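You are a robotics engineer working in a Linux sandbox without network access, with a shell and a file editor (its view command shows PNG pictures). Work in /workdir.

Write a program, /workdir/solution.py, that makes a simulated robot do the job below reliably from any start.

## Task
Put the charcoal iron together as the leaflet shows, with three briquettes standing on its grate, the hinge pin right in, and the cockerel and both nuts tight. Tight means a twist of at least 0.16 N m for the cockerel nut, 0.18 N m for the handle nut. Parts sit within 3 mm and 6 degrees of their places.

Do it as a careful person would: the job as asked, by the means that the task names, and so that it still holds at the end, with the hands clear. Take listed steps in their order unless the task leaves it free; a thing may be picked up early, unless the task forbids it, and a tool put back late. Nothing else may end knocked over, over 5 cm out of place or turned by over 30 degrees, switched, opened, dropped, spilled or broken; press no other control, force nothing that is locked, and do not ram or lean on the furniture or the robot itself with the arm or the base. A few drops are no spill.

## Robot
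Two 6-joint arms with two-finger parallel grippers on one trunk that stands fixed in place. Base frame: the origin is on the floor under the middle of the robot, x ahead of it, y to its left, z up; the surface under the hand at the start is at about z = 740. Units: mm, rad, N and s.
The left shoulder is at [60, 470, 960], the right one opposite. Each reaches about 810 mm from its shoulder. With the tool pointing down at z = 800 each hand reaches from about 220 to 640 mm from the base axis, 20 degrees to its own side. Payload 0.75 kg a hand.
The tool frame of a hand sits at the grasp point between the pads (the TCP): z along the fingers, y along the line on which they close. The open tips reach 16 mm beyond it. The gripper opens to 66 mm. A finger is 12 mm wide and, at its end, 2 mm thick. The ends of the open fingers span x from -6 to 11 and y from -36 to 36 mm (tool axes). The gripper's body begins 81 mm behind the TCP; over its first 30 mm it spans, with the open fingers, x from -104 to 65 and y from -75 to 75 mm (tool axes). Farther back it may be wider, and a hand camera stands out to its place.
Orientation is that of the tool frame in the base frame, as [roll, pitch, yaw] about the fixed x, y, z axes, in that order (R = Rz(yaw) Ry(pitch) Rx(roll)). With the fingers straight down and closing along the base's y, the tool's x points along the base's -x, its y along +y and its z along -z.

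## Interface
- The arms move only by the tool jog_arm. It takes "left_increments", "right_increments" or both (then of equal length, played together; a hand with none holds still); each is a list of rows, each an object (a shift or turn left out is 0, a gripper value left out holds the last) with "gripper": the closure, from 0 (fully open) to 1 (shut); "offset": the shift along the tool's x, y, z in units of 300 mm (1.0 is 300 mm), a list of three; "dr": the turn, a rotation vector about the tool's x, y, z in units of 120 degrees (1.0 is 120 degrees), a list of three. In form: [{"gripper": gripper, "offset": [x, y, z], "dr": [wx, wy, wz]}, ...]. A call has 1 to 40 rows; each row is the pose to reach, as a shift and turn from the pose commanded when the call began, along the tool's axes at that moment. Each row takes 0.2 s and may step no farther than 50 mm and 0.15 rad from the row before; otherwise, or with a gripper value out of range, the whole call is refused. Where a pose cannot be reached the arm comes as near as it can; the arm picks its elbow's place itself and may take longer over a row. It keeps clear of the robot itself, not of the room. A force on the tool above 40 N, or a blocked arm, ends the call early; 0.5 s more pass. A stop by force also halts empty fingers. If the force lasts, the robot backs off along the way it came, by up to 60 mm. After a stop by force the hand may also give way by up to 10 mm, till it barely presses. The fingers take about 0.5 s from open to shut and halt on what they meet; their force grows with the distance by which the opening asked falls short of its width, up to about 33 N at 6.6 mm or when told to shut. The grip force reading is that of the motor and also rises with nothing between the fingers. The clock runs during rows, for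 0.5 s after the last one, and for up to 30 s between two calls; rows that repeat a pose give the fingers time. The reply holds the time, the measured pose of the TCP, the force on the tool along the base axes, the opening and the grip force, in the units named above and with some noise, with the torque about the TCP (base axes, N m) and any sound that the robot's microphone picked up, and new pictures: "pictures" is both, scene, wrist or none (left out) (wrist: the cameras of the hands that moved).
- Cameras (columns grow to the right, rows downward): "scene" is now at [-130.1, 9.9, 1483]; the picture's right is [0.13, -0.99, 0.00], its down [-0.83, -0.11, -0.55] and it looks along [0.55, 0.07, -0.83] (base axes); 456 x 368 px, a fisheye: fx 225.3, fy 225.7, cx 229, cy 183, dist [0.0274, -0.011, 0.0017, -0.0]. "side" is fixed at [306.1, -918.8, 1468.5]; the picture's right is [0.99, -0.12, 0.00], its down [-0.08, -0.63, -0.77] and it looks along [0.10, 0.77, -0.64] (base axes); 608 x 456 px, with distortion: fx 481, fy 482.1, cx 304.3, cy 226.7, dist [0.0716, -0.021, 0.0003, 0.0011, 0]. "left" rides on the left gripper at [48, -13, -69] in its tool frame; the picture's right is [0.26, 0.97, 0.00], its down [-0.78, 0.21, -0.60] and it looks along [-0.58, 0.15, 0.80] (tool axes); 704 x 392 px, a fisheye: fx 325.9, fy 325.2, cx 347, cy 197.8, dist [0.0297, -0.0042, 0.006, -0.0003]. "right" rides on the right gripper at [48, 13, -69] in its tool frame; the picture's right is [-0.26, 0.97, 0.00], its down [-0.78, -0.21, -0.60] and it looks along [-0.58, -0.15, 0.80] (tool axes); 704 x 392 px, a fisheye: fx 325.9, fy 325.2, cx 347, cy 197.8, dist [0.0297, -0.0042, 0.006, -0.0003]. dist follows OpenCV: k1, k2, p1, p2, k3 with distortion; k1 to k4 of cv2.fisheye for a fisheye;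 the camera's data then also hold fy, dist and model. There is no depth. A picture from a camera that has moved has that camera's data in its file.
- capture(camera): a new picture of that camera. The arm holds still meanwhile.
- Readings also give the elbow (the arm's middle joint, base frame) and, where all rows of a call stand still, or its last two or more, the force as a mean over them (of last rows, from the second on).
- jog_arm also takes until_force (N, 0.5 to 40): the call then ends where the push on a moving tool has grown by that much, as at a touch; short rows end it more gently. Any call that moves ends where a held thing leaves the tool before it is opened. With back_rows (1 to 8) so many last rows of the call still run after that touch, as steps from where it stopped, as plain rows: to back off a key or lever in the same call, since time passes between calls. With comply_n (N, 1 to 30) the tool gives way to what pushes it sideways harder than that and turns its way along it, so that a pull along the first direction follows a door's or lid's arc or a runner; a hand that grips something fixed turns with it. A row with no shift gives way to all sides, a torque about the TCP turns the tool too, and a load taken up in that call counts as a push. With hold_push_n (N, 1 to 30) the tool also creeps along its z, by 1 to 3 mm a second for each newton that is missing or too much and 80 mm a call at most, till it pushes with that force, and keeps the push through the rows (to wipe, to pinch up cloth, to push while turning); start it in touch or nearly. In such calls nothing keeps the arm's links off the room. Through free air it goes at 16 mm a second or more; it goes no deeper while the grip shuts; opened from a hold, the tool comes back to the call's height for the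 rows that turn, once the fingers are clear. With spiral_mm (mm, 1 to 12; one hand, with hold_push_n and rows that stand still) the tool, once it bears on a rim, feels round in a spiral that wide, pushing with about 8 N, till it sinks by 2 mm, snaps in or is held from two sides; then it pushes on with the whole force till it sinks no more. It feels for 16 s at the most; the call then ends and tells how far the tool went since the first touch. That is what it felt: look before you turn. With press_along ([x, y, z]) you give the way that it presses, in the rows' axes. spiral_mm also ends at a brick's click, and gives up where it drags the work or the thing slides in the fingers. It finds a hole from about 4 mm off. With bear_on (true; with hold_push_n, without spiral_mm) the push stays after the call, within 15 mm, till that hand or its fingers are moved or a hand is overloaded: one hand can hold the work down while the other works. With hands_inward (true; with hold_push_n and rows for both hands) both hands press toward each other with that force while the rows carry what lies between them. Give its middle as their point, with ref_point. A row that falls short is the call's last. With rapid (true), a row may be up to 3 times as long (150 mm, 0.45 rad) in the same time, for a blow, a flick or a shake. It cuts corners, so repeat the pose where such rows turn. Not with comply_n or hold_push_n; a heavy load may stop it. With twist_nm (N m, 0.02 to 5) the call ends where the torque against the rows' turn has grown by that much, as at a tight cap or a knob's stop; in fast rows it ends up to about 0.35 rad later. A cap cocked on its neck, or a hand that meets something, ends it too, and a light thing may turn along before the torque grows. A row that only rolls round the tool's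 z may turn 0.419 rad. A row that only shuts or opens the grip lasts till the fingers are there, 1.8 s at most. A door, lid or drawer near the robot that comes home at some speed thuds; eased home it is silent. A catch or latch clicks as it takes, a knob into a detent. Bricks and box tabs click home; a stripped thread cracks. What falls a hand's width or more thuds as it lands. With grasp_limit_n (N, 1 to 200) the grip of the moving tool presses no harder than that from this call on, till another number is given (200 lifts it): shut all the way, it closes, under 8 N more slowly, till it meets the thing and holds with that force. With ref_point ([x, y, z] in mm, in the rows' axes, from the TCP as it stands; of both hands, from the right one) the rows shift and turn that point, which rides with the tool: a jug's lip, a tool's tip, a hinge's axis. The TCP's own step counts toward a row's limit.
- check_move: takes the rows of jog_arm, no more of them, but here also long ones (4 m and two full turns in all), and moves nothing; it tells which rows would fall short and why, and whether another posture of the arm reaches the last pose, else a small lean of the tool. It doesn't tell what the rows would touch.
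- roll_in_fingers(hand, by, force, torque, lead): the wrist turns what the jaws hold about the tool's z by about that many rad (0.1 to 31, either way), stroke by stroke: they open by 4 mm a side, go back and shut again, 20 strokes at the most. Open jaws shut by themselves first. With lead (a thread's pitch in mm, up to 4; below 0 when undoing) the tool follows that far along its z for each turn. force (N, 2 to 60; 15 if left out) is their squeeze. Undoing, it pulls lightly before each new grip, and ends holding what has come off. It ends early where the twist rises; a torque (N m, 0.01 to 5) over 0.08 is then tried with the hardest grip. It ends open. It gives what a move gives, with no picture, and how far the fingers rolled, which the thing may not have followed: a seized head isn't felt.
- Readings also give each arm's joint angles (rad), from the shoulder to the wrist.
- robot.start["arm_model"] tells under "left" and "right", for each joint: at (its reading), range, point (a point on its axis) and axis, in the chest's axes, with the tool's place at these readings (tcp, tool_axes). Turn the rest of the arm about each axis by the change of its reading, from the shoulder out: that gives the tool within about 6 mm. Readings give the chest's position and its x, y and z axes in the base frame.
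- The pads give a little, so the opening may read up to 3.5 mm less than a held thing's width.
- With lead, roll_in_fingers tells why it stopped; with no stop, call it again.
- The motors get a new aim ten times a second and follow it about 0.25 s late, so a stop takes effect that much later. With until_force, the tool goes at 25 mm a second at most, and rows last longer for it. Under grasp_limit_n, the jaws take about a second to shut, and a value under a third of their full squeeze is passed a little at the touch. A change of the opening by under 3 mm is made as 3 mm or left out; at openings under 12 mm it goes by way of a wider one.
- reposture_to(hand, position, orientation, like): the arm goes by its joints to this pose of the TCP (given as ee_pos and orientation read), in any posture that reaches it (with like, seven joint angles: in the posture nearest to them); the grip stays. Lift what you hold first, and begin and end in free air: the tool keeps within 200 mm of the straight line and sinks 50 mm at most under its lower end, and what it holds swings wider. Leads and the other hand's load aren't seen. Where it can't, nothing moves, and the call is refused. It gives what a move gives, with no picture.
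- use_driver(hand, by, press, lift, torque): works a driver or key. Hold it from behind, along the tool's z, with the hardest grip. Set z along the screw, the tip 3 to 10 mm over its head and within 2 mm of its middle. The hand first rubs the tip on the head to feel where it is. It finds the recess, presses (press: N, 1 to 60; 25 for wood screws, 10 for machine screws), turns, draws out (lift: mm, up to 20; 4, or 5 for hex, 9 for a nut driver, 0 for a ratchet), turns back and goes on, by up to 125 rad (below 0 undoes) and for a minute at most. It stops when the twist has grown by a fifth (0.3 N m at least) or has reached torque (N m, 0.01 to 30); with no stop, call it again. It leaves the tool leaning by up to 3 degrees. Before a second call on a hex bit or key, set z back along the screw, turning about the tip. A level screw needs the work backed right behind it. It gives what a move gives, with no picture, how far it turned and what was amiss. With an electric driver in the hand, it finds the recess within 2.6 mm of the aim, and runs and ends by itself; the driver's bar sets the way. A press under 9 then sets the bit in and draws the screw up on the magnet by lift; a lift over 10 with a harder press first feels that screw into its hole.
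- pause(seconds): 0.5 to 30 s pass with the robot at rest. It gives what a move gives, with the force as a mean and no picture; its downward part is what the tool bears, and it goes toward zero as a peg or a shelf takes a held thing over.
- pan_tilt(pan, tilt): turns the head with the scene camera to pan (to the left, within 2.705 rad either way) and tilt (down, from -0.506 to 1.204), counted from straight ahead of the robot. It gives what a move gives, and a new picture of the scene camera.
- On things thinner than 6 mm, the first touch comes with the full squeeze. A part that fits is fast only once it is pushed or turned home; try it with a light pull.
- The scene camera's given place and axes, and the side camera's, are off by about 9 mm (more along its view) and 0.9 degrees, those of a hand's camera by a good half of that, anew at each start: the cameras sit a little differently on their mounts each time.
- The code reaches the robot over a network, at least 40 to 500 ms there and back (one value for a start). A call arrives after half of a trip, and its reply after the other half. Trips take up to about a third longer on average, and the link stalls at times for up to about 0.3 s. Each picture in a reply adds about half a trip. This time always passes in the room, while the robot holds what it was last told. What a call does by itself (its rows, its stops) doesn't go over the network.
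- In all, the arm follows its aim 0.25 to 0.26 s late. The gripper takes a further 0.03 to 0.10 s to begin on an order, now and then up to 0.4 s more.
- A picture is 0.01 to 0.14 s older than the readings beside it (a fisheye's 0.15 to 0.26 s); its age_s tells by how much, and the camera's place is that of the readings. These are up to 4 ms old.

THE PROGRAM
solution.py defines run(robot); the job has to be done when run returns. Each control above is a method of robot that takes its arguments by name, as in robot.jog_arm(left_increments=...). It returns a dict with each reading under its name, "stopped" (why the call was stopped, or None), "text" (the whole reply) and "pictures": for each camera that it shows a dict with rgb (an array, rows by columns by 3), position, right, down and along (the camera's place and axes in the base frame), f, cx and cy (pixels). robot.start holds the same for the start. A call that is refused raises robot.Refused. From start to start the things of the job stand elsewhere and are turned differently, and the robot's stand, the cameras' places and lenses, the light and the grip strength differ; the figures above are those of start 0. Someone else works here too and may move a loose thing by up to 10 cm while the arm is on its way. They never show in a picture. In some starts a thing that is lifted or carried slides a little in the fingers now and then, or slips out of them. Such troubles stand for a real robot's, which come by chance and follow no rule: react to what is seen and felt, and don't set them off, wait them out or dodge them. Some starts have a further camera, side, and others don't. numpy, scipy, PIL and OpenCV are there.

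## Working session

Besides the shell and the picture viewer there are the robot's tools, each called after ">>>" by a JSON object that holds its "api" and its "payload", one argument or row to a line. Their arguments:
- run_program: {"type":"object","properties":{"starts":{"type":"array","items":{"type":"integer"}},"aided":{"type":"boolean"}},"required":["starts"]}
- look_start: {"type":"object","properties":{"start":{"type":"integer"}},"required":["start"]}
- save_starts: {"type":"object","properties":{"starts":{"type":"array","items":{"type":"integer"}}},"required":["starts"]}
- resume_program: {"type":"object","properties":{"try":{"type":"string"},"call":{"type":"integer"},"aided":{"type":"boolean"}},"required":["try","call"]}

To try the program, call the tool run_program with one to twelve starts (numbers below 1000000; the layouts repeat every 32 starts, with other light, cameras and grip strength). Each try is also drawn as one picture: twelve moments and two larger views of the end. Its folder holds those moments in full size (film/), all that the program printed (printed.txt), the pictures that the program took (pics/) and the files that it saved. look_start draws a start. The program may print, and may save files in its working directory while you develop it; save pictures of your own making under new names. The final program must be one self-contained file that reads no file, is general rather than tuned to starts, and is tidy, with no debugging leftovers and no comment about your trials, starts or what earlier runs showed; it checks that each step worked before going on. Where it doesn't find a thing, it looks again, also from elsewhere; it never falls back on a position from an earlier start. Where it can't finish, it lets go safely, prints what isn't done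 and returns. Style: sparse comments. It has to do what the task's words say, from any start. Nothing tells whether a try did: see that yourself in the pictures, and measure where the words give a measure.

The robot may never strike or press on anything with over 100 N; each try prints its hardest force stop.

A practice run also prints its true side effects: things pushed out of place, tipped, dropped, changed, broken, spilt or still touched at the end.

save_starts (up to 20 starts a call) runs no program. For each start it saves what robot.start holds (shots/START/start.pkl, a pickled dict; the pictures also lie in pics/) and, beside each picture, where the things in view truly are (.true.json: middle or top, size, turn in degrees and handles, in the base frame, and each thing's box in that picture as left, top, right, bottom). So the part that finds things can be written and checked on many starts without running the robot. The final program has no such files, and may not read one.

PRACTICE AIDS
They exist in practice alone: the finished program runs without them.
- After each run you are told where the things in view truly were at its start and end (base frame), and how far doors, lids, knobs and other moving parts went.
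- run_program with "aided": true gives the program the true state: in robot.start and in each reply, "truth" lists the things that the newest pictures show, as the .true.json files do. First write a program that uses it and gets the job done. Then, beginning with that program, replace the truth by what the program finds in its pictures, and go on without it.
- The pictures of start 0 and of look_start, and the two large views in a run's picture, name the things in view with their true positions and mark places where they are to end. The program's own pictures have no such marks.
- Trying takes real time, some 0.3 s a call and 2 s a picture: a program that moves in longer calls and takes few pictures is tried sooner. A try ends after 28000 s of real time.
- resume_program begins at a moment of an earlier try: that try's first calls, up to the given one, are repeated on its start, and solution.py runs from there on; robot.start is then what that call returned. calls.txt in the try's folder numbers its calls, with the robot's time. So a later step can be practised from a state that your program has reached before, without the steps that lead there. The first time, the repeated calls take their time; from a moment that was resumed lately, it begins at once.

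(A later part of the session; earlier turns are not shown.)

```bash
cd /workdir; cat src/a_geom.py src/b_shape.py src/c_parts.py
```

```text
"""Assembles the charcoal iron with two arms, guided by the cameras on the hands.

The parts' edges are fitted in the pictures, and one Kalman filter follows the parts' poses together with
the errors of the arms' joints and camera mounts. Lengths are in mm, poses are 4 x 4 matrices.
"""
import copy
from functools import lru_cache
from types import SimpleNamespace

import cv2
import numpy as np
from scipy.spatial import ConvexHull
from scipy.spatial.transform import Rotation

DEG = np.pi / 180
X, Y, Z = np.eye(3)
TABLE = 740.0
norm = np.linalg.norm


class Trouble(Exception):
    """A step did not work."""


# Geometry

def unit(v):
    return v / (norm(v, axis=-1, keepdims=True) + 1e-12)


def frame(p=(0, 0, 0), R=None):
    T = np.zeros(np.shape(p)[:-1] + (4, 4)) + np.eye(4)
    T[..., :3, 3] = p
    if R is not None:
        T[..., :3, :3] = R
    return T


def shift(x=0.0, y=0.0, z=0.0):
    return frame(np.stack(np.broadcast_arrays(x, y, z), -1))


def skew(v):
    return np.array([[0, -v[2], v[1]], [v[2], 0, -v[0]], [-v[1], v[0], 0]])


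def turn(axis, degrees):
    a = np.asarray(degrees)[..., None, None] * DEG
    K = skew(axis)
    return frame(np.zeros(a.shape[:-2] + (3,)), np.eye(3) + np.sin(a) * K + (1 - np.cos(a)) * (K @ K))


def twist(v):
    return frame(v[..., :3], Rotation.from_rotvec(v[..., 3:]).as_matrix())


def untwist(T):
    return np.concatenate([T[..., :3, 3], Rotation.from_matrix(T[..., :3, :3]).as_rotvec()], -1)


def inv(T):
    R = np.swapaxes(T[..., :3, :3], -1, -2)
    return frame(-(R @ T[..., :3, 3:])[..., 0], R)


def carry(T, P):
    P = np.asarray(P)
    return P @ np.swapaxes(T[..., :3, :3], -1, -2) + (T[..., None, :3, 3] if P.ndim > 1 else T[..., :3, 3])


def adjoint(T):
    R = T[:3, :3]
    return np.block([[R, skew(T[:3, 3]) @ R], [np.zeros((3, 3)), R]])


def heading(v):
    return np.arctan2(v[..., 1], v[..., 0]) / DEG


def wrap(degrees):
    return (degrees + 180) % 360 - 180


def angle(a, b):
    return np.arccos(np.clip((unit(a) * unit(b)).sum(-1), -1, 1)) / DEG


def blend(A, B, t):
    return A @ twist(untwist(inv(A) @ B) * np.asarray(t)[..., None])


def spread(mm, degrees):
    return np.diag(np.r_[np.broadcast_to(mm, 3), np.broadcast_to(degrees, 3) * DEG] ** 2)


def mesh(*ranges):
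    return [a.ravel() for a in np.meshgrid(*ranges, indexing="ij")]


# Shapes

class Piece:
    """A stack of outlines (counter-clockwise about the stacking direction) joined by facets."""

    def __init__(self, rings, tone, solid=True, drawn=True):
        r = np.array(rings, float)
        nxt = np.roll(r, -1, 1)
        side = unit(np.cross(nxt[1:] - r[:-1], r[1:] - nxt[:-1]))
        cap = unit(np.cross(r - r[:, :1], nxt - r[:, :1]).sum(1))
        faces = np.concatenate([np.broadcast_to(-cap[0], side[:1].shape), side,
                                np.broadcast_to(cap[-1], side[:1].shape)])
        around = np.stack([r, nxt, faces[:-1], faces[1:]], 2).reshape(-1, 4, 3)
        along = np.stack([r[:-1], r[1:], np.roll(side, 1, 1), side], 2).reshape(-1, 4, 3)
        self.edges = np.concatenate([around, along])
        if callable(drawn):
            self.edges = self.edges[drawn(self.edges[:, :2].mean(1))]
        elif not drawn:
            self.edges = self.edges[:0]
        self.sharp = (self.edges[:, 2] * self.edges[:, 3]).sum(1) < 0.78
        self.points = r.reshape(-1, 3) if solid else None
        self.tone = tone

    def moved(self, T):
        self.edges = np.concatenate([carry(T, self.edges[:, :2]), self.edges[:, 2:] @ T[:3, :3].T], 1)
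        if self.points is not None:
            self.points = carry(T, self.points)
        return self


def prism(outline, z0, z1, tone, **options):
    return Piece([[(x, y, z) for x, y in outline] for z in (z0, z1)], tone, **options)


def box(xs, ys, zs, tone, **options):
    (a, b), (c, d) = sorted(xs), sorted(ys)
    return prism([(a, c), (b, c), (b, d), (a, d)], *zs, tone, **options)


def circle(radius, n=20, x=0.0, y=0.0):
    a = np.arange(n) * 2 * np.pi / n
    return np.c_[x + radius * np.cos(a), y + radius * np.sin(a)]


def lathe(profile, tone, n=20, x=0.0, y=0.0, **options):
    return Piece([np.c_[circle(r, n, x, y), np.full(n, z)] for r, z in profile], tone, **options)


def mark(outline, z, tone, closed=True):
    """A line on a face that looks along +z, such as a hole's rim."""
    piece = prism(outline, z - 1, z, tone, solid=False)
    n = len(outline)
    piece.edges = piece.edges[n:2 * n - (not closed)]
    piece.edges[:, 2] = Z
    piece.sharp = np.ones(len(piece.edges), bool)
    return piece


class Shape:
    def __init__(self, pieces):
        self.edges = np.concatenate([p.edges for p in pieces])
        self.sharp = np.concatenate([p.sharp for p in pieces])
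        self.tone = np.concatenate([np.full(len(p.edges), p.tone) for p in pieces])
        self.hulls = [ConvexHull(p.points) for p in pieces if p.points is not None]
        planes = [np.unique(h.equations.round(4), axis=0) for h in self.hulls]
        self.planes = np.concatenate(planes).astype(np.float32)
        self.first = np.cumsum([0] + [len(p) for p in planes[:-1]])
        self.corners = np.concatenate([h.points[h.vertices] for h in self.hulls])
        self.centre = (self.corners.min(0) + self.corners.max(0)) / 2
        self.radius = norm(self.corners - self.centre, axis=1).max()

    @lru_cache(None)
    def skin(self, pitch):
        """Points all over the surface, about pitch apart."""
        points = [self.corners]
        for hull in self.hulls:
            for a, b, c in hull.points[hull.simplices]:
                n = int(1.5 * max(norm(b - a), norm(c - b), norm(a - c)) / pitch) + 1
                i, j = np.tril_indices(n + 1)
                points.append(a + np.outer(i / n, b - a) + np.outer(j / n, c - b))
        points = np.concatenate(points)
        points = points[self.depth(points) > -0.5]
        points = points[np.argsort(-norm(points - self.centre, axis=1))]
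        return points[np.unique(np.round(points / pitch), axis=0, return_index=True)[1]]

    def depth(self, P):
        """Roughly the distance of points from the shape, negative inside."""
        d = np.float32(P) @ self.planes[:, :3].T + self.planes[:, 3]
        return np.maximum.reduceat(d, self.first, axis=1).min(1)

    def hides(self, eye, P, grow=-0.25, reach=1.0):
        """Whether the shape lies between the eye and each point."""
        ray = P - eye
        t = np.clip(ray @ (self.centre - eye) / (ray * ray).sum(1), 0, reach)
        near = norm(eye + ray * t[:, None] - self.centre, axis=1) < self.radius + max(grow, 0)
        out = np.zeros(len(P), bool)
        if near.any():
            rate = np.float32(ray[near]) @ self.planes[:, :3].T
            rate[rate == 0] = 1e-9
            t = np.float32(grow - self.planes[:, :3] @ eye - self.planes[:, 3]) / rate
            enter = np.maximum.reduceat(np.where(rate < 0, t, 0), self.first, axis=1)
            leave = np.minimum.reduceat(np.where(rate > 0, t, reach), self.first, axis=1)
            out[near] = (np.maximum(enter, 0) < np.minimum(leave, reach)).any(1)
        return out

    def seen_edges(self, eye, pitch):
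        """Points on the edges that show from the eye, about pitch (rad) apart."""
        a, b, n1, n2 = self.edges.transpose(1, 0, 2)
        sight = eye - (a + b) / 2
        f1, f2 = (n1 * sight).sum(1) > 0, (n2 * sight).sum(1) > 0
        use = np.flatnonzero((f1 != f2) | (self.sharp & f1))
        seen = norm(np.cross(b - a, unit(sight)), axis=1) / norm(sight, axis=1)
        ends = np.cumsum(seen[use]) / pitch
        at = np.arange(0.5, ends[-1], 1.0) if len(use) else np.zeros(0)
        k = np.searchsorted(ends, at)
        e = use[k]
        t = 1 - (ends[k] - at) * pitch / seen[e]
        P = a[e] + (b - a)[e] * t[:, None]
        out = unit(np.cross((b - a)[e], P - eye))
        out *= np.where((out * (n1 + n2)[e]).sum(1) < 0, -1, 1)[:, None]
        keep = ~self.hides(eye, P)
        beyond = P + out * norm(P - eye, axis=1)[:, None] * 0.005
        rim = (f1 != f2)[e] & ~self.hides(eye, beyond, 0, 9)
        return SimpleNamespace(P=P[keep], out=out[keep], rim=rim[keep], tone=self.tone[e][keep])


# The parts. The iron's frame has its origin under the rear wall, x toward the nose and z up.

IRON, STEEL, BRASS, RED, WOOD, BARE = range(6)
STATIONS = np.array([0, 24.8, 63.7, 104.2, 134.7, 164.7, 195.3, 220])
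WIDTHS = np.array([43.8, 49.8, 53.7, 52.8, 47.7, 36.7, 19.3, 1.3])
SOLE, RIM, WALL, DECK, LID = 7.8, 78.2, 4.0, 166.7, 2.8
HINGE_X, HINGE_Z, LUG = -12.9, 86.5, 41.7
FRONT_STUD, FRONT_TOP = 189.0, 92.4
STUDS, STUD_TOP = (30.0, 140.0), 102.3
SHORT, LONG = 20.0, 38.0
BIRD = np.array([
    (3.2, 14.8), (4.4, 20.4), (16.2, 29.6), (14.6, 37.2), (18.9, 36.2), (14.9, 44.9), (19.6, 43.0), (17.2, 49.0),
    (11.1, 51.2), (5.6, 45.5), (3.6, 36.7), (-1.4, 33.6), (-7.0, 37.5), (-9.1, 44.1), (-10.0, 52.9), (-15.2, 53.8),
    (-19.1, 51.8), (-18.4, 48.0), (-22.4, 45.6), (-17.7, 44.1), (-17.6, 40.9), (-15.7, 39.1), (-15.8, 30.5),
    (-12.3, 23.3), (-5.7, 18.9), (-4.7, 13.9)])
BOTH = (-1, 1)


def half_width(x):
    return np.interp(x, STATIONS, WIDTHS)


def mirrored(x, w):
    return np.r_[np.c_[x, -np.array(w)], np.c_[x, w][::-1]]


def wall_piece(a, b, side, z, **options):
    u, v = half_width([a, b])
    outline = np.array([(a, u - WALL), (b, v - WALL), (b, v), (a, u)]) * [1, side]
    return prism(outline[::side], z, RIM, IRON, **options)


def body_shape():
    def top(middle):
        return middle[:, 2] > RIM - 1

    outline = mirrored(STATIONS, WIDTHS)
    nose = np.r_[DECK, STATIONS[6:]]
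    pieces = [prism(outline, SOLE, RIM - 5, IRON, solid=False, drawn=lambda middle: middle[:, 2] < RIM - 12),
              prism(outline, 0, SOLE, STEEL, drawn=False),
              prism(mirrored(nose, half_width(nose)), SOLE, RIM, IRON, drawn=top),
              box((0, WALL), (-WIDTHS[0], WIDTHS[0]), (SOLE, RIM), IRON, drawn=top),
              lathe([(2.8, RIM), (2.8, FRONT_TOP)], STEEL, 12, FRONT_STUD),
              box((-7.2, 0), (-17, 17), (9.5, 16.5), IRON),
              mark(circle(11, 16, 34.5), 0, IRON).moved(turn(Y, -90))]
    notches = 21 + 20.96 * np.arange(7)
    for s in BOTH:
        pieces += [box((-21.6, 0), (s * 34.2, s * LUG), (65, 95), IRON),
                   box((-7.2, 0), (s * 17, s * 26), (9.5, 46.4), IRON)]
        pieces += [mark(circle(3.65, 12, HINGE_X, s * HINGE_Z), y, IRON).moved(turn(X, 90 * s)) for y in (-34.2, LUG)]
        pieces += [wall_piece(a, b, s, SOLE, drawn=False) for a, b in zip(STATIONS, np.r_[STATIONS[1:5], DECK])]
        pieces += [wall_piece(a, b, s, RIM - 5, solid=False, drawn=top)
                   for a, b in zip(np.r_[WALL, notches + 6], np.r_[notches - 6, DECK])]
    return Shape(pieces)


def lid_shape():
    return Shape([prism(mirrored(STATIONS, WIDTHS), 0, LID, IRON),
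                  box((-21, 0), (-32.8, 32.8), (0, 15.5), IRON),
                  box((65.8, 107.7), (-7.7, 7.7), (LID, 16.5), IRON),
                  mark(circle(4.4, 12, FRONT_STUD + 0.3), LID, IRON),
                  *(lathe([(2.8, LID), (2.8, STUD_TOP)], STEEL, 12, x) for x in STUDS),
                  *(mark(circle(3.5, 12, -13.1, s * 7.8), 32.8, IRON).moved(turn(X, 90 * s)) for s in BOTH)])


def grate_shape():
    outline = mirrored([0, 19.1, 58.4, 99, 129.7, 160], [39, 44.1, 48.2, 47.3, 42.1, 29.6])
    return Shape([prism(outline, 5.9, 9.5, IRON), prism(outline * [0.9, 0.8] + [8, 0], 0, 5.9, IRON, drawn=False),
                  *(box((x - 1.8, x + 1.8), (-12.6, 12.6), (9.5, 56), IRON) for x in (53.4, 101.7)),
                  *(box((4.6, 155.4), (s * 22.1, s * 23.8), (9.5, 13.3), IRON) for s in BOTH)])


def briquette_shape():
    return Shape([lathe([(19, 0), (19, 44)], IRON, 6), mark(circle(4.5, 12), 44, IRON)])


def shutter_shape():
    return Shape([prism(mirrored([0, 2.6, 46], [18.2, 20.8, 20.8]), 0, 2.6, BRASS),
                  box((34.3, 45.6), (-8.8, 8.8), (2.6, 12.5), BRASS)])


def pin_shape():
    return Shape([lathe([(6, 0), (8, 2), (8, 16)], BRASS), lathe([(2.45, 16), (2.45, 99), (1.2, 104)], STEEL, 12)])


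def cockerel_shape():
    lobes = [0, 1, 24, 25], [1, 2, 11, 22, 23, 24], [2, 3, 5, 7, 8, 9, 10, 11], [11, 12, 13, 21, 22], \
        [13, 14, 15, 16, 17, 19, 21]
    bird = [prism(BIRD, -3.5, 3.5, BRASS, solid=False)] + [prism(BIRD[i], -3.5, 3.5, BRASS, drawn=False) for i in lobes]
    return Shape([*(piece.moved(turn(X, 90)) for piece in bird),
                  lathe([(12.5, 0), (12.5, 4.4), (10.8, 9.5), (6.8, 14.9)], BRASS),
                  mark(circle(4), 0, BRASS).moved(turn(X, 180))])


def sleeve_shape(length):
    return Shape([lathe([(8.1, 0), (8.1, length)], STEEL), mark(circle(3.45), length, STEEL),
                  mark(circle(3.45), 0, STEEL).moved(turn(X, 180))])


def shield_shape():
    a = np.linspace(0, np.pi / 2, 6)
    corner = np.c_[55.7 + 18.3 * np.cos(a), 8.7 + 18.3 * np.sin(a)]
    half = np.r_[corner, corner[::-1] * [-1, 1]]
    return Shape([prism(np.r_[half, -half], 0, 2, BRASS), *(mark(circle(3.6, 12, s * 55), 2, BRASS) for s in BOTH)])


def handle_shape():
    grip = lathe([(11.6 - 2.2 * u * u, 39.5 * u) for u in np.linspace(-1, 1, 7)], RED)
    return Shape([grip.moved(shift(z=11.5) @ turn(Y, 90)),
                  *(box((s * 39.5, s * 72), (-11.5, 11.5), (0, 23), RED) for s in BOTH),
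                  *(mark(circle(4.4, 12, s * 55.4), 23, RED) for s in BOTH)])


def nut_shape():
    return Shape([lathe([(7.7, 0), (7.7, 5.8)], BRASS), lathe([(12.7, 5.8), (12.7, 13.4), (11.7, 14.8)], BRASS),
                  mark(circle(3), 14.8, BRASS)])


def board_shape():
    return Shape([box((-80, 80), (-125, 125), (0, 8), WOOD), box((15.5, 73.5), (10.2, 30.2), (8, 23.7), WOOD),
                  box((65.8, 76.6), (-79, -61.2), (8, 16.1), WOOD),
                  *(lathe([(2.7, 8), (2.7, 17.3)], WOOD, 8, -55, y) for y in range(-100, 101, 50))])


def stand_shape():
    return Shape([box((-50, 50), (-35, 35), (0, 6), WOOD),
                  *(box((s * 26, s * 34), (t * 27.5, t * 35), (6, 19), WOOD) for s in BOTH for t in BOTH)])


def leaflet_shape():
    side = [(0, 0), (200, 0), (129, 265), (122, 268), (-3, 3)]
    return Shape([prism(side, -207, 207, STEEL, drawn=False).moved(turn(X, 90))])


@lru_cache(None)
def finger_shape(gap):
    side = np.array([(8.4, 16), (19.7, -39.5), (26.8, -46.7), (28.8, -52.9), (28.4, -59.6), (26.8, -65.4),
                     (24, -81), (-26, -81), (-20.6, -39.5), (-1.5, 16)])
    inner = gap / 2 + 0.09 * (16 - side[:, 1])
    outer = gap / 2 + np.where(side[:, 1] > 0, 1.9, 25.3 + 0.32 * (-39.5 - side[:, 1]))
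    pieces = []
    for s in BOTH:
        rings = np.array([np.c_[side[:, 0], s * y, side[:, 1]] for y in (inner, outer)])[::s]
        pieces += [Piece(rings, IRON, solid=False, drawn=lambda middle: middle[:, 2] > -64),
                   Piece(rings[:, [0, 1, 8, 9]], IRON, drawn=False), Piece(rings[:, 1:9], IRON, drawn=False)]
    return Shape(pieces)


@lru_cache(None)
def palm_shape(side):
    return Shape([box((-26, 26), (-76, 76), (-125, -81), IRON), box((-35, 35), (-35, 35), (-215, -125), IRON),
                  box((-106, -55), (-24, 24), (-150, -92), IRON), box((-60, -26), (-24, 24), (-160, -120), IRON),
                  box((36, 64), (0, side * 26), (-92, -60), IRON)])


PLATFORM = Shape([box((-400, 182), (-640, 640), (TABLE, 835), IRON)])
```

```bash
cd /workdir; cat src/d_view.py src/e_arm.py
```

```text
# Pictures

def camera_pose(picture):
    axes = np.array([picture["right"], picture["down"], picture["along"]]).T
    return frame(picture["position"], Rotation.from_matrix(axes).as_matrix())


def soft(x):
    return 1 / (1 + np.exp(-np.clip(x, -30, 30)))


def pick(image, uv):
    """An image's values at any array of pixel positions."""
    flat = np.float32(uv).reshape(-1, 2)
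    n = len(flat)
    flat = np.concatenate([flat, np.zeros((-n % 256 + 256, 2), np.float32)]).reshape(-1, 256, 2)
    out = cv2.remap(image, flat, None, cv2.INTER_LINEAR, borderMode=cv2.BORDER_REPLICATE)
    return out.reshape(-1, *image.shape[2:])[:n].reshape(uv.shape[:-1] + image.shape[2:]) / np.float32(255)


class View:
    """A fisheye picture, with maps of its edges and of how much each pixel looks like each material."""

    def __init__(self, picture, tint=None):
        self.f = np.array([picture["f"], picture["fy"]])
        self.c = np.array([picture["cx"], picture["cy"]])
        self.k = np.array(picture["dist"])
        self.rgb = picture["rgb"]
        self.size = np.array(self.rgb.shape[1::-1])
        pixels = np.dstack(np.indices(self.rgb.shape[:2])[::-1])
        self.free = np.uint8(255) * (norm((pixels - self.c) / self.f, axis=2) < 1.04)
        self.coarse = self.rays(pixels[1::4, 1::4] + 0.5).reshape(-1, 3)

        rgb = cv2.GaussianBlur(np.float32(self.rgb), (0, 0), 0.85) + 4
        self.slope = [np.int16(cv2.Sobel(rgb, cv2.CV_32F, *d, ksize=1) * 127.5) for d in ((1, 0), (0, 1))]
        light = rgb.mean(2)
        u, v = np.log(rgb[..., 0] / rgb[..., 1]), np.log(rgb[..., 1] / rgb[..., 2])
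        if tint is None:
            table = (light > 110) & (u > -0.03) & (u < 0.2) & (v > 0.13) & (v < 0.36)
            tint = (np.median(u[table]), np.median(v[table])) if table.sum() > 500 else (0.1, 0.22)
        self.tint = tint
        u, v = u - tint[0], v - tint[1]
        table = (light > 90) & (abs(u) < 0.05) & (abs(v) < 0.07)
        light = light / (np.median(light[table]) if table.sum() > 500 else 180)
        grey = soft((0.17 - v) / 0.04) * soft((0.2 - u) / 0.04) * soft((u + 0.2) / 0.03)
        lit = soft((light - 0.16) / 0.03)
        self.light = np.uint8(255 * np.minimum(light, 1))
        self.like = np.uint8(255 * np.array([
            soft((0.52 - light) / 0.05) * grey,
            soft((-0.05 - v) / 0.018) * soft((light - 0.3) / 0.05) * soft((u + 0.2) / 0.03),
            soft((v - u - 0.2) / 0.05) * lit,
            soft((u - 0.38 - 0.3 * np.maximum(v - 0.3, 0)) / 0.05) * lit,
            soft((u - 0.11) / 0.025) * soft((0.2 - v + u) / 0.05) * soft((v - u + 0.16) / 0.04)
            * soft((light - 0.33) / 0.05),
            soft((0.08 - abs(u)) / 0.015) * soft((0.09 - abs(v - 0.02)) / 0.015) * soft((light - 0.5) / 0.05)]))

    def project(self, P):
        r = np.hypot(P[..., 0], P[..., 1]) + 1e-9
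        a = np.minimum(np.arctan2(r, P[..., 2]), 1.7)
        s, k = a * a, self.k
        bent = a * (1 + s * (k[0] + s * (k[1] + s * (k[2] + s * k[3]))))
        return self.c + self.f * P[..., :2] * (bent / r)[..., None]

    def rays(self, uv):
        m = (np.asarray(uv, float) - self.c) / self.f
        bent = norm(m, axis=-1) + 1e-9
        a, k = bent, self.k
        for _ in range(6):
            s = a * a
            a = bent / (1 + s * (k[0] + s * (k[1] + s * (k[2] + s * k[3]))))
        return np.concatenate([m * (np.sin(a) / bent)[..., None], np.cos(a)[..., None]], -1)

    def shows(self, uv, border=4):
        inside = ((uv > border) & (uv < self.size - 1 - border)).all(-1)
        return inside & (pick(self.free, uv) > 0.9)

    def edges_of(self, shape, T, others=(), pitch=4.0):
        """The visible edge points of a shape at T; T and the other things are in the camera's frame."""
        e = shape.seen_edges(inv(T)[:3, 3], pitch / self.f[0])
        Q = carry(T, e.P)
        keep = self.shows(self.project(Q))
        for other, where in others:
            back = inv(where)
            keep[keep] = ~other.hides(back[:3, 3], carry(back, Q[keep]), 0.3, 0.985)
        e.share = np.full(len(keep), (keep & e.rim).sum() / (e.rim.sum() + 1e-9))
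        return SimpleNamespace(**{k: v[keep] for k, v in vars(e).items()})

    def lay(self, e, T):
        """Pixels and outward normals of edge points, and how a shift of a point moves it along that normal."""
        Q = carry(T, e.P)
        uv = self.project(Q)
        J = np.stack([self.project(Q + 0.01 * a) - uv for a in (X, Y, Z)], -1) / 0.01 @ T[:3, :3]
        run = np.einsum("nij,nj->ni", J, np.cross(e.out, unit(Q) @ T[:3, :3]))
        n = unit(run[:, ::-1] * [1, -1])
        n *= np.sign(np.einsum("ni,nij,nj->n", n, J, e.out))[:, None]
        return uv, n, np.einsum("ni,nij->nj", n, J)

    def nearest_edges(self, e, uv, n, reach):
        """For each point, how far along its normal the likeliest edge lies, and how clear that edge is."""
        steps = np.arange(-np.ceil(reach) - 1, np.ceil(reach) + 1.1, 0.5)
        line = uv[:, None] + n[:, None] * steps[:, None]
        band = line[:, :, None] + (n[:, ::-1] * [1, -1])[:, None, None] * np.array([-1.5, 0, 1.5])[:, None]
        gx, gy = (pick(s, band).mean(2) for s in self.slope)
        nx, ny = n[:, 0, None, None], n[:, 1, None, None]
        across = gx * nx + gy * ny
        g, askew = norm(across, axis=2), norm(gx * ny - gy * nx, axis=2)
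        like = np.zeros((2, *g.shape))
        for tone in np.unique(e.tone):
            i = e.tone == tone
            like[:, i] = pick(self.like[tone], np.array([line[i] + n[i, None] * d for d in (-2.5, 2.5)]))
        inner = 0.08 + 0.92 * np.minimum(*like)
        outer = (0.1 + 0.9 * like[0]) * (1 - 0.6 * like[1])
        outer = np.where((e.tone == STEEL)[:, None], np.maximum(outer, 0.45), outer)
        clear = np.where(e.rim[:, None], outer, np.maximum(0.6 * inner, 0.25 * (e.tone == STEEL)[:, None]))
        clear = clear * g * g / (g * g + 8 + 50 * pick(self.light, line) + 3 * askew * askew) * (pick(self.free, line) > 0.9)
        clear[:, 1:-1] *= (g[:, 1:-1] >= g[:, :-2]) & (g[:, 1:-1] > g[:, 2:])
        best = 1 + np.argmax((clear * (g + 1) ** 0.3 * np.exp(-(steps / reach) ** 2))[:, 1:-1], axis=1)
        i = np.arange(len(uv))
        a, b, c = g[i, best - 1], g[i, best], g[i, best + 1]
        return steps[best] + 0.25 * np.clip((a - c) / (a - 2 * b + c - 1e-6), -1, 1), clear[i, best]

    def covered(self, shapes, grow):
        """The pixels that shapes, posed in the camera's frame and grown by some mm, cover."""
        mask = np.zeros(len(self.coarse), bool)
        for shape, T in shapes:
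            back = inv(T)
            mask |= shape.hides(back[:3, 3], carry(back, 2000 * self.coarse), grow)
        mask = np.float32(mask).reshape(self.size[1] // 4, -1)
        return cv2.resize(mask, tuple(self.size), interpolation=cv2.INTER_LINEAR) > 0.2

    def fit(self, shape, T, prior, cov, others, reaches, pitch):
        """Slides a shape from T onto the picture's edges; cov is the doubt of the prior, in the shape's frame."""
        stiff = np.linalg.inv(cov)
        for step, reach in enumerate(reaches):
            if step % 2 == 0:
                e = self.edges_of(shape, T, others, pitch)
                if e.rim.sum() < 4:
                    return SimpleNamespace(T=T, score=0.0, count=0.0, share=0.0, doubt=0.0)
            uv, n, G = self.lay(e, T)
            d, clear = self.nearest_edges(e, uv, n, reach)
            J = np.c_[G, np.cross(e.P, G)]
            off, x = untwist(inv(prior) @ T), np.zeros(6)
            for _ in range(4):
                r = d - J @ x
                w = clear / (1 + (r / (0.45 * reach)) ** 2) ** 2 / (0.5 + 0.35 * reach) ** 2
                info = J.T @ (J * w[:, None])
                x = np.linalg.solve(info + stiff, J.T @ (w * d) - stiff @ off)
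            T = T @ twist(x)
        off = untwist(inv(prior) @ T)
        hit = np.minimum(clear * 1.6, 1) * np.exp(-0.5 * (r / 0.9) ** 2)
        weight = np.where(e.rim, 1, 0.3)
        noise = np.linalg.inv(info + 1e-3 * stiff)
        return SimpleNamespace(T=T, score=hit @ weight / weight.sum(), count=weight.sum() * pitch, share=e.share[0],
                               doubt=off @ stiff @ off, error=noise @ (info + stiff) @ off, noise=noise)

    def seek(self, shape, T, cov, others=(), pitch=None):
        """The best fit of a shape that is expected at T, searched for as widely as its covariance asks."""
        size = shape.radius * self.f[0] / norm(carry(T, shape.centre))
        pitch = pitch or np.clip(size / 18, 2, 6)
        e = self.edges_of(shape, T, others, 2 * pitch)
        if e.rim.sum() < 3:
            return SimpleNamespace(T=T, score=0.0, count=0.0, share=0.0, doubt=0.0)
        G = self.lay(e, T)[2]
        J = np.c_[G, np.cross(e.P, G)]
        reach = 2.5 * np.sqrt(np.percentile((J @ cov * J).sum(1), 80))
        starts = [T]
        if reach > max(6, min(size / 5, 12)):
            starts += [U for _, U in self.scan(shape, T, min(reach, 90), 2)]
        first = np.clip(reach, 3, np.clip(size / 5, 4, 16))
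        reaches = np.geomspace(first, 1.6, 4 if first < 5 else 6 if first < 9 else 10)
        fits = [self.fit(shape, U, T, cov, others, reaches, pitch) for U in starts]
        return max(fits, key=lambda f: f.score * f.count / (f.count + size) - 0.004 * f.doubt)

    def scan(self, shape, T, reach, keep):
        """The best places of a shape's outline within reach (pixels) of T, as (score, pose)."""
        size = shape.radius * self.f[0] / norm(carry(T, shape.centre))
        e = shape.seen_edges(inv(T)[:3, 3], np.clip(size / 10, 2.5, 30) / self.f[0])
        if e.rim.sum() < 8:
            return []
        uv, n, _ = self.lay(e, T)
        gap = np.clip(size / 14, 2, 5)
        steps = np.arange(-(reach // gap), reach // gap + 1) * gap
        moves = np.stack(np.meshgrid(steps, steps), -1)
        score = np.zeros(moves.shape[:2])
        for tone in np.unique(e.tone[e.rim]):
            i = e.rim & (e.tone == tone)
            at = moves[:, :, None] + uv[i]
            within, beyond = (pick(self.like[tone], at + n[i] * d * gap) for d in (-1, 1))
            score += np.where(self.shows(at, 0), within * (1 - 0.75 * beyond), 0.3).sum(2)
        score /= e.rim.sum()
        peaks = np.argwhere(score >= cv2.dilate(score, np.ones((5, 5))))
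        peaks = sorted(peaks, key=lambda p: -score[tuple(p)])[:keep]
        middle = uv.mean(0)
        found = []
        for p in peaks:
            a, b = self.rays(middle), self.rays(middle + moves[tuple(p)])
            found.append((score[tuple(p)], turn(unit(np.cross(a, b)), angle(a, b)) @ T))
        return found


# The arms. Their six joints are the waist, shoulder, elbow, forearm roll, wrist pitch and wrist roll.

LOW = np.array([-1.9, -1.815, 0.035, -3.054, 0.15, -3.054])
HIGH = np.array([1.9, 1.2217, 3.1067, 3.054, 2.199, 3.054])
UPPER_ARM, CRANK, FOREARM, HAND = np.hypot(300, 59.55), np.arctan2(59.55, 300), 300.0, 199.8
OPEN = 66.0
DOWN = turn(Y, 180)
# How far each joint comes to rest from its aim after moving backward and forward, by friction and weight
LAG = np.array([[0.08, 1.5, 0.8, 0.07, 0.12, 0.14], [-0.08, 0.3, 0.2, -0.07, -0.12, -0.14]]) * DEG


def shoulder(side):
    return np.array([60.0, -470.0 * side, 960.0])


def forward(side, q):
    a = np.moveaxis(np.asarray(q), -1, 0) / DEG
    return (frame(shoulder(side)) @ turn(Z, side * a[0]) @ turn(Y, a[1]) @ shift(59.55, 0, 300) @ turn(Y, a[2] - 90)
            @ shift(FOREARM) @ turn(X, side * a[3]) @ turn(Y, a[4]) @ turn(X, side * a[5]) @ shift(HAND) @ turn(Y, 90))


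def inverse(side, T):
    """The joints for tool poses, and how far (rad) they are from a limit, negative beyond it."""
    w = T[..., :3, 3] - T[..., :3, 2] * HAND - shoulder(side)
    waist, r = np.arctan2(w[..., 1], w[..., 0]), np.hypot(w[..., 0], w[..., 1])
    spare = UPPER_ARM + FOREARM - 6 - norm(w, axis=-1)
    d = np.clip(norm(w, axis=-1), 30, UPPER_ARM + FOREARM - 3)
    rise = np.arctan2(r, w[..., 2])
    upper = rise - np.arccos((UPPER_ARM ** 2 + d * d - FOREARM ** 2) / (2 * UPPER_ARM * d))
    pitch = np.arctan2(UPPER_ARM * np.cos(upper) - d * np.cos(rise), d * np.sin(rise) - UPPER_ARM * np.sin(upper))
    M = turn(Y, -pitch / DEG) @ turn(Z, -waist / DEG) @ T @ turn(Y, -90)
    q = np.stack([side * waist, upper - CRANK, pitch + np.pi / 2 - upper + CRANK,
                  side * np.arctan2(M[..., 1, 0], -M[..., 2, 0]), np.arccos(np.clip(M[..., 0, 0], -1, 1)),
                  side * np.arctan2(M[..., 0, 1], M[..., 0, 2])], -1)
    return q, np.minimum(np.minimum(q - LOW, HIGH - q).min(-1), spare / 100)


def attitude(yaw=0.0, lean=0.0, toward=0.0):
    """A tool that points down, turned by yaw and then leant so that its fingers point toward a heading."""
    return turn(Z, toward) @ turn(Y, -np.asarray(lean)) @ turn(Z, np.asarray(yaw) - toward) @ DOWN


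def eased(n):
    t = np.arange(1, n + 1) / n
    return t - 0.4 * np.sin(2 * np.pi * t) / (2 * np.pi)


class Arm:
    """One arm. Its joints truly stand at the readings plus the offsets, which the filter finds."""

    def __init__(self, robot, name, slot):
        self.robot, self.name, self.side = robot, name, 1 if name == "right" else -1
        self.slot, self.mount_slot = slice(slot, slot + 6), slice(slot + 6, slot + 12)
        self.offsets, self.trim, self.sense = np.zeros(6), np.zeros(6), np.full(6, 0.5)
        self.held, self.opening = None, OPEN
        self.take(robot.start)
        self.lose_step()
        self.mount = inv(self.reading) @ camera_pose(robot.start["pictures"][name])

    def take(self, reply):
        def value(key):
            return np.array(reply[f"{self.name}_{key}"])

        self.reply = reply
        self.reading = frame(value("ee_pos"), Rotation.from_euler("xyz", value("orientation")).as_matrix())
        self.read = inverse(self.side, self.reading)[0]
        self.gap, self.force = float(value("finger_gap")), value("wrist_force")
        return reply

    @property
    def joints(self):
        return self.read + self.offsets

    @property
    def pose(self):
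        return forward(self.side, self.joints)

    @property
    def goal(self):
        """The joints that the arm was last sent to."""
        return self.wish - self.trim + self.offsets

    def jacobian(self, q):
        return untwist(inv(forward(self.side, q)) @ forward(self.side, q + 1e-5 * np.eye(6))).T / 1e-5

    def solve(self, T):
        q, slack = inverse(self.side, T)
        return q, np.minimum(slack, np.minimum(q - self.offsets - LOW, HIGH - q + self.offsets).min(-1))

    def lag(self):
        return LAG[0] + (LAG[1] - LAG[0]) * self.sense

    def play(self, path, opening=None, rest=0, **options):
        """Runs one call through a path of joints and lets the arm rest for so many rows."""
        aims = []
        for wish in np.asarray(path) - self.offsets + self.trim:
            self.sense = np.clip(self.sense + (wish - self.wish) / (0.25 * DEG), 0, 1)
            self.wish = wish
            aims.append(np.clip(wish - self.lag(), LOW - 0.05 * np.eye(6)[4], HIGH))
        steps = untwist(inv(forward(self.side, self.aim)) @ forward(self.side, aims))
        rows = [{"offset": (s[:3] / 300).tolist(), "dr": (s[3:] / (120 * DEG)).tolist()} for s in steps]
        rows += rows[-1:] * rest
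        if opening is not None:
            self.opening = opening
            rows = [dict(row, gripper=1 - opening / OPEN) for row in rows]
        reply = self.take(self.robot.jog_arm(**{self.name + "_increments": rows}, **options))
        self.aim = aims[-1]
        if reply["stopped"] or "out of reach" in reply["text"] or {"hold_push_n", "comply_n"} & set(options):
            self.lose_step()
        return reply

    def lose_step(self):
        """A call that ends early or gives way leaves the commanded pose known only roughly."""
        self.wish = self.read + self.trim
        self.aim, self.in_step = self.wish - self.lag(), False

    def regain_step(self):
        self.trim = np.zeros(6)
        self.aim = np.clip(self.read - self.lag(), LOW + 0.02, HIGH - 0.02)
        T = forward(self.side, self.aim)
        self.take(self.robot.reposture_to(
            hand=self.name, position=T[:3, 3].tolist(), like=np.insert(self.aim, 2, 0).tolist(),
            orientation=Rotation.from_matrix(T[:3, :3]).as_euler("xyz").tolist()))
        self.wish, self.in_step = self.aim + self.lag(), True

    def between(self, a, b, step):
        """Joints on the way from a to b, near enough to one another to be rows."""
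        T = forward(self.side, a + np.outer(np.linspace(0, 1, 11), b - a))
        moves = untwist(inv(T[:-1]) @ T[1:])
        rows = max(norm(moves[:, :3], axis=1).max() / step, norm(moves[:, 3:], axis=1).max() / 0.125)
        return a + np.outer(eased(int(14 * rows) + 1), b - a)

    def follow(self, path, opening=None, rest=0, **options):
        for i in range(0, len(path), 22):
            last = i + 22 >= len(path)
            reply = self.play(path[i:i + 22], opening, rest * last, **(options if last else {}))
            if reply["stopped"] or "out of reach" in reply["text"]:
                break
        return reply
```

```bash
cd /workdir; cat src/f_world.py src/g_kinds.py
```

```text
# What is known of the things on the table

CELL = 3.0
GRID = np.stack(np.meshgrid(np.arange(201, 840, CELL), np.arange(-690, 690, CELL), TABLE), -1)[:, :, 0]


def cell_of(P):
    return (P[..., :2] - GRID[0, 0, :2]) / CELL


class Kind:
    """A sort of part: how it looks, how it can lie, which turns leave it the same, and how it can be held."""

    def __init__(self, name, shape, tone, rests, count=1, same=(), grips=(), squeeze=200):
        self.name, self.shape, self.tone, self.count, self.squeeze = name, shape, tone, count, squeeze
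        self.middle = frame(shape.centre)
        self.same = np.array([self.middle @ S @ inv(self.middle) for S in same] or [np.eye(4)])
        self.grips = [g for group in grips for g in group]
        self.rests = []
        for R, period in rests:
            T = frame(R=R[:3, :3]) @ inv(self.middle)
            self.rests.append((shift(z=R[2, 3] - carry(T, shape.corners)[:, 2].min()) @ T, period))


class Thing:
    """A part at a pose in the frame of its parent, which is an arm, another thing or, as None, the robot."""

    def __init__(self, kind, local, slot):
        self.kind, self.shape, self.local, self.slot = kind, kind.shape, local, slot
        self.parent, self.fitted, self.misses = None, False, 0

    @property
    def pose(self):
        return self.local if self.parent is None else self.parent.pose @ self.local

    @property
    def centre(self):
        return carry(self.pose, self.shape.centre)

    def doubt(self, mm, degrees):
        """A covariance in the thing's frame, given about its centre and along the robot's axes."""
        A = adjoint(inv(self.pose) @ frame(self.centre))
        return A @ spread(mm, degrees) @ A.T


class World:
    def __init__(self, robot):
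        self.arms = Arm(robot, "left", 0), Arm(robot, "right", 12)
        self.things, self.tints = [], {}
        self.inland = np.full(GRID.shape[:2], 255, np.uint8)
        self.P = np.zeros((24 + 6 * 24,) * 2)
        for arm in self.arms:
            self.P[arm.slot, arm.slot] = np.diag((np.array([1, 1, 1, 3, 3, 3]) * DEG) ** 2)
            self.P[arm.mount_slot, arm.mount_slot] = spread((3, 3, 5.5), 0.3)

    def all(self, kind):
        return [t for t in self.things if t.kind is kind]

    def add(self, kind, pose, mm, degrees):
        taken = {t.slot.start for t in self.things}
        first = next(i for i in range(24, len(self.P), 6) if i not in taken)
        thing = Thing(kind, pose, slice(first, first + 6))
        self.things.append(thing)
        self.put(thing, None, pose, mm, degrees)
        return thing

    def put(self, thing, parent, local, mm, degrees):
        thing.parent, thing.local = parent, local
        self.P[thing.slot] = self.P[:, thing.slot] = 0
        self.loosen(thing, mm, degrees)

    def loosen(self, thing, mm, degrees):
        self.P[thing.slot, thing.slot] += thing.doubt(mm, degrees)

    def hand_over(self, thing, parent):
        """Ties a thing to another parent where it is."""
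        J, local = self.jacobian(thing), thing.pose
        if parent is not None:
            local = inv(parent.pose) @ local
            J = J - adjoint(inv(local)) @ self.jacobian(parent)
        A = np.eye(len(self.P))
        A[thing.slot] = J
        self.P = A @ self.P @ A.T
        thing.parent, thing.local = parent, local

    def jacobian(self, item, read=None):
        J = np.zeros((6, len(self.P)))
        if isinstance(item, Arm):
            J[:, item.slot] = item.jacobian((item.read if read is None else read) + item.offsets)
        elif item is not None:
            J = adjoint(inv(item.local)) @ self.jacobian(item.parent)
            J[:, item.slot] += np.eye(6)
        return J

    def correct(self, J, error, noise):
        gain = np.linalg.solve(J @ self.P @ J.T + noise, J @ self.P).T
        x = gain @ error
        self.P = self.P - gain @ (J @ self.P)
        self.P = (self.P + self.P.T) / 2
        for arm in self.arms:
            arm.offsets, arm.mount = arm.offsets + x[arm.slot], arm.mount @ twist(x[arm.mount_slot])
        for thing in self.things:
            thing.local = thing.local @ twist(x[thing.slot])

    def remember(self):
        return self.P.copy(), [(a, a.offsets, a.mount) for a in self.arms], [(t, t.local) for t in self.things]

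    def restore(self, memory):
        self.P, self.things = memory[0].copy(), [t for t, _ in memory[2]]
        for arm, offsets, mount in memory[1]:
            arm.offsets, arm.mount = offsets, mount
        for thing, local in memory[2]:
            thing.local = local

    # Seeing

    def camera(self, view):
        return forward(view.arm.side, view.read + view.arm.offsets) @ view.arm.mount

    def open_view(self, arm):
        """Prepares the newest picture of a hand, in which its own fingers tell where the camera sits."""
        view = View(arm.reply["pictures"][arm.name], self.tints.get(arm.name))
        self.tints[arm.name] = view.tint
        view.arm, view.read, view.seen = arm, arm.read, {}
        view.fingers = finger_shape(round(max(arm.gap, 0), 1))
        if arm.held is None and arm.gap > 20:
            J = np.zeros((6, len(self.P)))
            J[:, arm.mount_slot] = -adjoint(arm.mount)
            fit = view.seek(view.fingers, inv(arm.mount), J @ self.P @ J.T + spread(0.3, 0.05), pitch=8)
            if fit.score > 0.4 and fit.doubt < 25:
                self.correct(J, fit.error, fit.noise + spread(0.2, 0.3))
        view.whole = copy.copy(view)
        view.free = view.free * ~view.covered([(view.fingers, inv(arm.mount))], 0.9)
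        return view

    def match(self, view, thing, mm=0.8, degrees=0.8, use=True):
        """Fits a thing in a picture, and learns from the fit if it is a good one."""
        back = inv(self.camera(view))
        T = back @ thing.pose
        others = [(t.shape, back @ t.pose) for t in self.things if t is not thing]
        others = [(s, U) for s, U in others if overlap(s, U, thing.shape, T)]
        lens = view
        if thing.parent is view.arm:
            lens, others = view.whole, others + [(view.fingers, inv(view.arm.mount))]
        J = adjoint(inv(view.arm.mount)) @ self.jacobian(view.arm, view.read)
        J[:, view.arm.mount_slot] += np.eye(6)
        J = self.jacobian(thing) - adjoint(inv(T)) @ J
        S = J @ self.P @ J.T
        fit = lens.seek(thing.shape, T, S + thing.doubt(mm, degrees), others)
        fit.good = fit.score > 0.33 and fit.share > 0.15 and fit.count > 25 and fit.doubt < 20
        if fit.good and use:
            noise = fit.noise + thing.doubt(0.15 + 0.0005 * norm(T[:3, 3]), 0.1 + 6 / thing.shape.radius)
            if fit.error @ np.linalg.solve(S + noise, fit.error) > 25:
                self.loosen(thing, 2 * mm, 2 * degrees)
            self.correct(J, fit.error, noise)
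            view.seen[thing] = fit
        return fit

    def ground(self, kind, xy):
        """The height of what a thing at xy lies on, and whether it surely lies flat there."""
        for board in self.all(BOARD) if kind.shape.radius < 80 else ():
            beyond = (abs(carry(inv(board.pose), np.r_[xy, TABLE])[:2]) - [80, 125]).max()
            if beyond < kind.shape.radius:
                return TABLE + 8 * (beyond < 0), False
        return TABLE, kind not in (PIN, SHIELD, COCKEREL)

    def mask_known(self, views):
        for view in views:
            back = inv(self.camera(view))
            known = [(t.shape, back @ t.pose) for t in self.things if t.kind is not BOARD]
            view.unexplained = view.free * ~view.covered(known + [(PLATFORM, back)], 3)

    def plan_of(self, views, tone, height):
        """A map of the table: how well the pictures agree on a colour that no known thing explains."""
        like, weight = np.zeros(GRID.shape[:2]), np.full(GRID.shape[:2], 0.02)
        for view in views:
            Q = carry(inv(self.camera(view)), GRID + height * Z)
            uv = view.project(Q)
            w = view.shows(uv) * pick(view.unexplained, uv) * (300 / norm(Q, axis=2)) ** 3
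            like += w * pick(view.like[tone], uv)
            weight += w
        return np.uint8(255 * like / weight)

    def map_room(self, views):
        """Finds the table's top and the leaflet that stands on it."""
        self.mask_known(views)
        bare = self.plan_of(views, BARE, 0)
        _, labels, sizes, _ = cv2.connectedComponentsWithStats(cv2.erode(np.uint8(bare > 170), np.ones((5, 5))))
        labels = np.isin(labels, 1 + np.flatnonzero(sizes[1:, 4] > 0.2 * sizes[1:, 4].max()))
        corners = cv2.boxPoints(cv2.minAreaRect(np.argwhere(labels)[:, ::-1].copy()))
        top = cv2.fillConvexPoly(np.zeros_like(bare), np.int32(corners.round()), 1)
        self.inland = np.uint8(np.minimum(CELL * cv2.distanceTransform(np.pad(top, 1), cv2.DIST_L2, 3), 255))[1:-1, 1:-1]
        paper = self.plan_of(views, STEEL, 2)
        x, y, yaw = mesh(np.arange(500, 820, 5), np.arange(-350, 351, 10), np.arange(-40, 41, 2))
        feet = shift(x, y, TABLE) @ turn(Z, yaw)
        along = np.outer(np.linspace(-195, 195, 14), Y)
        ends = np.outer([-222, 222] * 2, Y) + np.outer([10, 10, 25, 25], X)
        front, behind, beside = (pick(paper, cell_of(carry(feet, P))).mean(1) for P in (along - 6 * X, along + 6 * X, ends))
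        score = behind - front - 0.2 * beside
        if score.max() > 0.25:
            self.add(LEAFLET, feet[score.argmax()], 0, 0)

    def clues(self, views, tone, height):
        """Places on the table, widest first, where something of this colour is not yet accounted for."""
        patch = np.uint8(self.plan_of(views, tone, height) > (75 if tone == STEEL else 115)) * (self.inland > 0)
        patch = cv2.morphologyEx(patch, cv2.MORPH_CLOSE, np.ones((3, 3)))
        width = cv2.GaussianBlur(2 * CELL * cv2.distanceTransform(patch, cv2.DIST_L2, 3), (0, 0), 1.5)
        peaks = np.argwhere((width >= cv2.dilate(width, np.ones((9, 9)))) & (width > 3))
        found = []
        for i in sorted(map(tuple, peaks), key=lambda i: -width[i]):
            if all(norm(GRID[i] - p) > 0.7 * w for p, w in found):
                found.append((GRID[i] + height * Z, width[i]))
        return found

    def guesses(self, kinds, point, views):
        """Poses of these kinds near a point that suit the picture with the best look at it, best first."""
        def clearness(view):
            Q = carry(inv(self.camera(view)), point + np.c_[circle(0.7 * size, 12), np.zeros(12)])
            return view.shows(view.project(Q)).mean() ** 2 / norm(Q[0]) ** 2

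        size = max(kind.shape.radius for kind in kinds)
        found = []
        for view in sorted(views, key=clearness, reverse=True)[:2]:
            camera = self.camera(view)
            back = inv(camera)
            unsure = np.sqrt(np.trace(self.P[view.arm.slot, view.arm.slot]))
            for kind in kinds:
                radius = kind.shape.radius
                reach = view.f[0] * ((0.5 * radius + 6) / norm(point - camera[:3, 3]) + min(unsure, 0.06))
                best = []
                for rest, period in kind.rests:
                    for yaw in np.arange(0, period, 10 if radius > 50 else 15):
                        T = shift(*point[:2], self.ground(kind, point[:2])[0]) @ turn(Z, yaw) @ rest
                        best += [(*hit, T) for hit in view.scan(kind.shape, back @ T, reach, keep=1)]
                for score, U, T in sorted(best, key=lambda b: -b[0])[:3]:
                    centre = carry(T, kind.shape.centre)
                    ray = camera[:3, :3] @ carry(U, kind.shape.centre)
                    moved = camera[:3, 3] + ray * (centre[2] - camera[2, 3]) / ray[2] - centre
                    found.append((score, kind, frame(moved) @ T, view))
        return sorted([f for f in found if f[0] > 0.3], key=lambda f: -f[0])

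    def try_guess(self, kind, pose, first, views):
        """Adds a thing on trial and rates how well all the pictures bear it out."""
        flat = self.ground(kind, carry(pose, kind.shape.centre)[:2])[1]
        thing = self.add(kind, pose, (1, 1, 0.3 if flat else 3), (0.2, 0.2, 7) if flat else (4, 4, 8))
        camera = self.jacobian(first.arm, first.read)
        self.loosen(thing, (4 + np.sqrt(np.trace((camera @ self.P @ camera.T)[:3, :3]))) * np.array([1, 1, 0]), 0)
        fits = [self.match(first, thing)]
        if not fits[0].good:
            return thing, 0.0
        fits += [self.match(v, thing) for v in views if v is not first]
        weights = np.array([f.count * f.share for f in fits])
        return thing, weights @ [f.score for f in fits] / (weights.sum() + 0.35 * kind.shape.radius)

    def discover(self, kinds, views):
        """Looks in the pictures for those of these kinds that are still missing."""
        self.mask_known(views)
        tone, size = kinds[0].tone, min(np.ptp(kind.shape.corners, axis=0).max() for kind in kinds)
        for point, width in self.clues(views, tone, 30 if tone == IRON else 12):
            missing = [kind for kind in kinds if len(self.all(kind)) < kind.count]
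            if not missing or width < 0.08 * size or any(
                    t.shape.depth(carry(inv(t.pose), point[None] - [0, 0, 5]))[0] < 4 for t in self.things
                    if t.kind.tone == tone):
                continue
            before, best = self.remember(), (0.42, None, None)
            for _, kind, pose, view in self.guesses(missing, point, views)[:6]:
                thing, rating = self.try_guess(kind, pose, view, views)
                if DEBUG and rating > max(best[0] - 0.1, 0) * (best[1] is None) + best[0] * (best[1] is not None): print('   ', point, round(width), kind.name, round(_, 2), thing.centre, round(rating, 2))
                if rating > best[0]:
                    best = rating, thing, self.remember()
                self.restore(before)
            if best[1]:
                self.restore(best[2])
                best[1].rating = best[0]


def overlap(a, A, b, B):
    """Whether shape a at A can hide some of shape b at B from the origin."""
    p, q = carry(A, a.centre), carry(B, b.centre)
    wide = np.arcsin(min(a.radius / norm(p), 1)) + np.arcsin(min(b.radius / norm(q), 1))
    return norm(p) - a.radius < norm(q) + b.radius and (angle(p, q) * DEG < wide or norm(p) < a.radius)


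UPRIGHT = np.eye(4)
BODY = Kind("body", body_shape(), IRON, [(UPRIGHT, 360)])
COVER = Kind("lid", lid_shape(), IRON, [(UPRIGHT, 360)])
GRATE = Kind("grate", grate_shape(), IRON, [(UPRIGHT, 360)])
BRIQUETTE = Kind("briquette", briquette_shape(), IRON, [(UPRIGHT, 60), (turn(X, 90), 180)], 3)
SHUTTER = Kind("shutter", shutter_shape(), BRASS, [(UPRIGHT, 360)])
PIN = Kind("hinge pin", pin_shape(), BRASS, [(turn(Y, 90), 360)])
COCKEREL = Kind("cockerel", cockerel_shape(), BRASS, [(UPRIGHT, 360), (turn(X, 100), 360), (turn(X, -100), 360)])
SHORT_SLEEVE = Kind("short sleeve", sleeve_shape(SHORT), STEEL, [(UPRIGHT, 1), (turn(X, 90), 180)], 2)
LONG_SLEEVE = Kind("long sleeve", sleeve_shape(LONG), STEEL, [(UPRIGHT, 1), (turn(X, 90), 180)], 2)
SHIELD = Kind("shield", shield_shape(), BRASS, [(shift(z=18), 180), (UPRIGHT, 180)])
HANDLE = Kind("handle", handle_shape(), RED, [(UPRIGHT, 180)])
NUT = Kind("nut", nut_shape(), BRASS, [(UPRIGHT, 1)], 2)
BOARD = Kind("board", board_shape(), WOOD, [(UPRIGHT, 360)])
STAND = Kind("stand", stand_shape(), WOOD, [(UPRIGHT, 180)])
LEAFLET = Kind("leaflet", leaflet_shape(), BARE, [])
FAMILIES = [[HANDLE], [BODY, COVER, GRATE], [BOARD], [SHIELD], [BRIQUETTE], [PIN, COCKEREL, SHUTTER, NUT],
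            [SHORT_SLEEVE, LONG_SLEEVE]]
DEBUG = False
```

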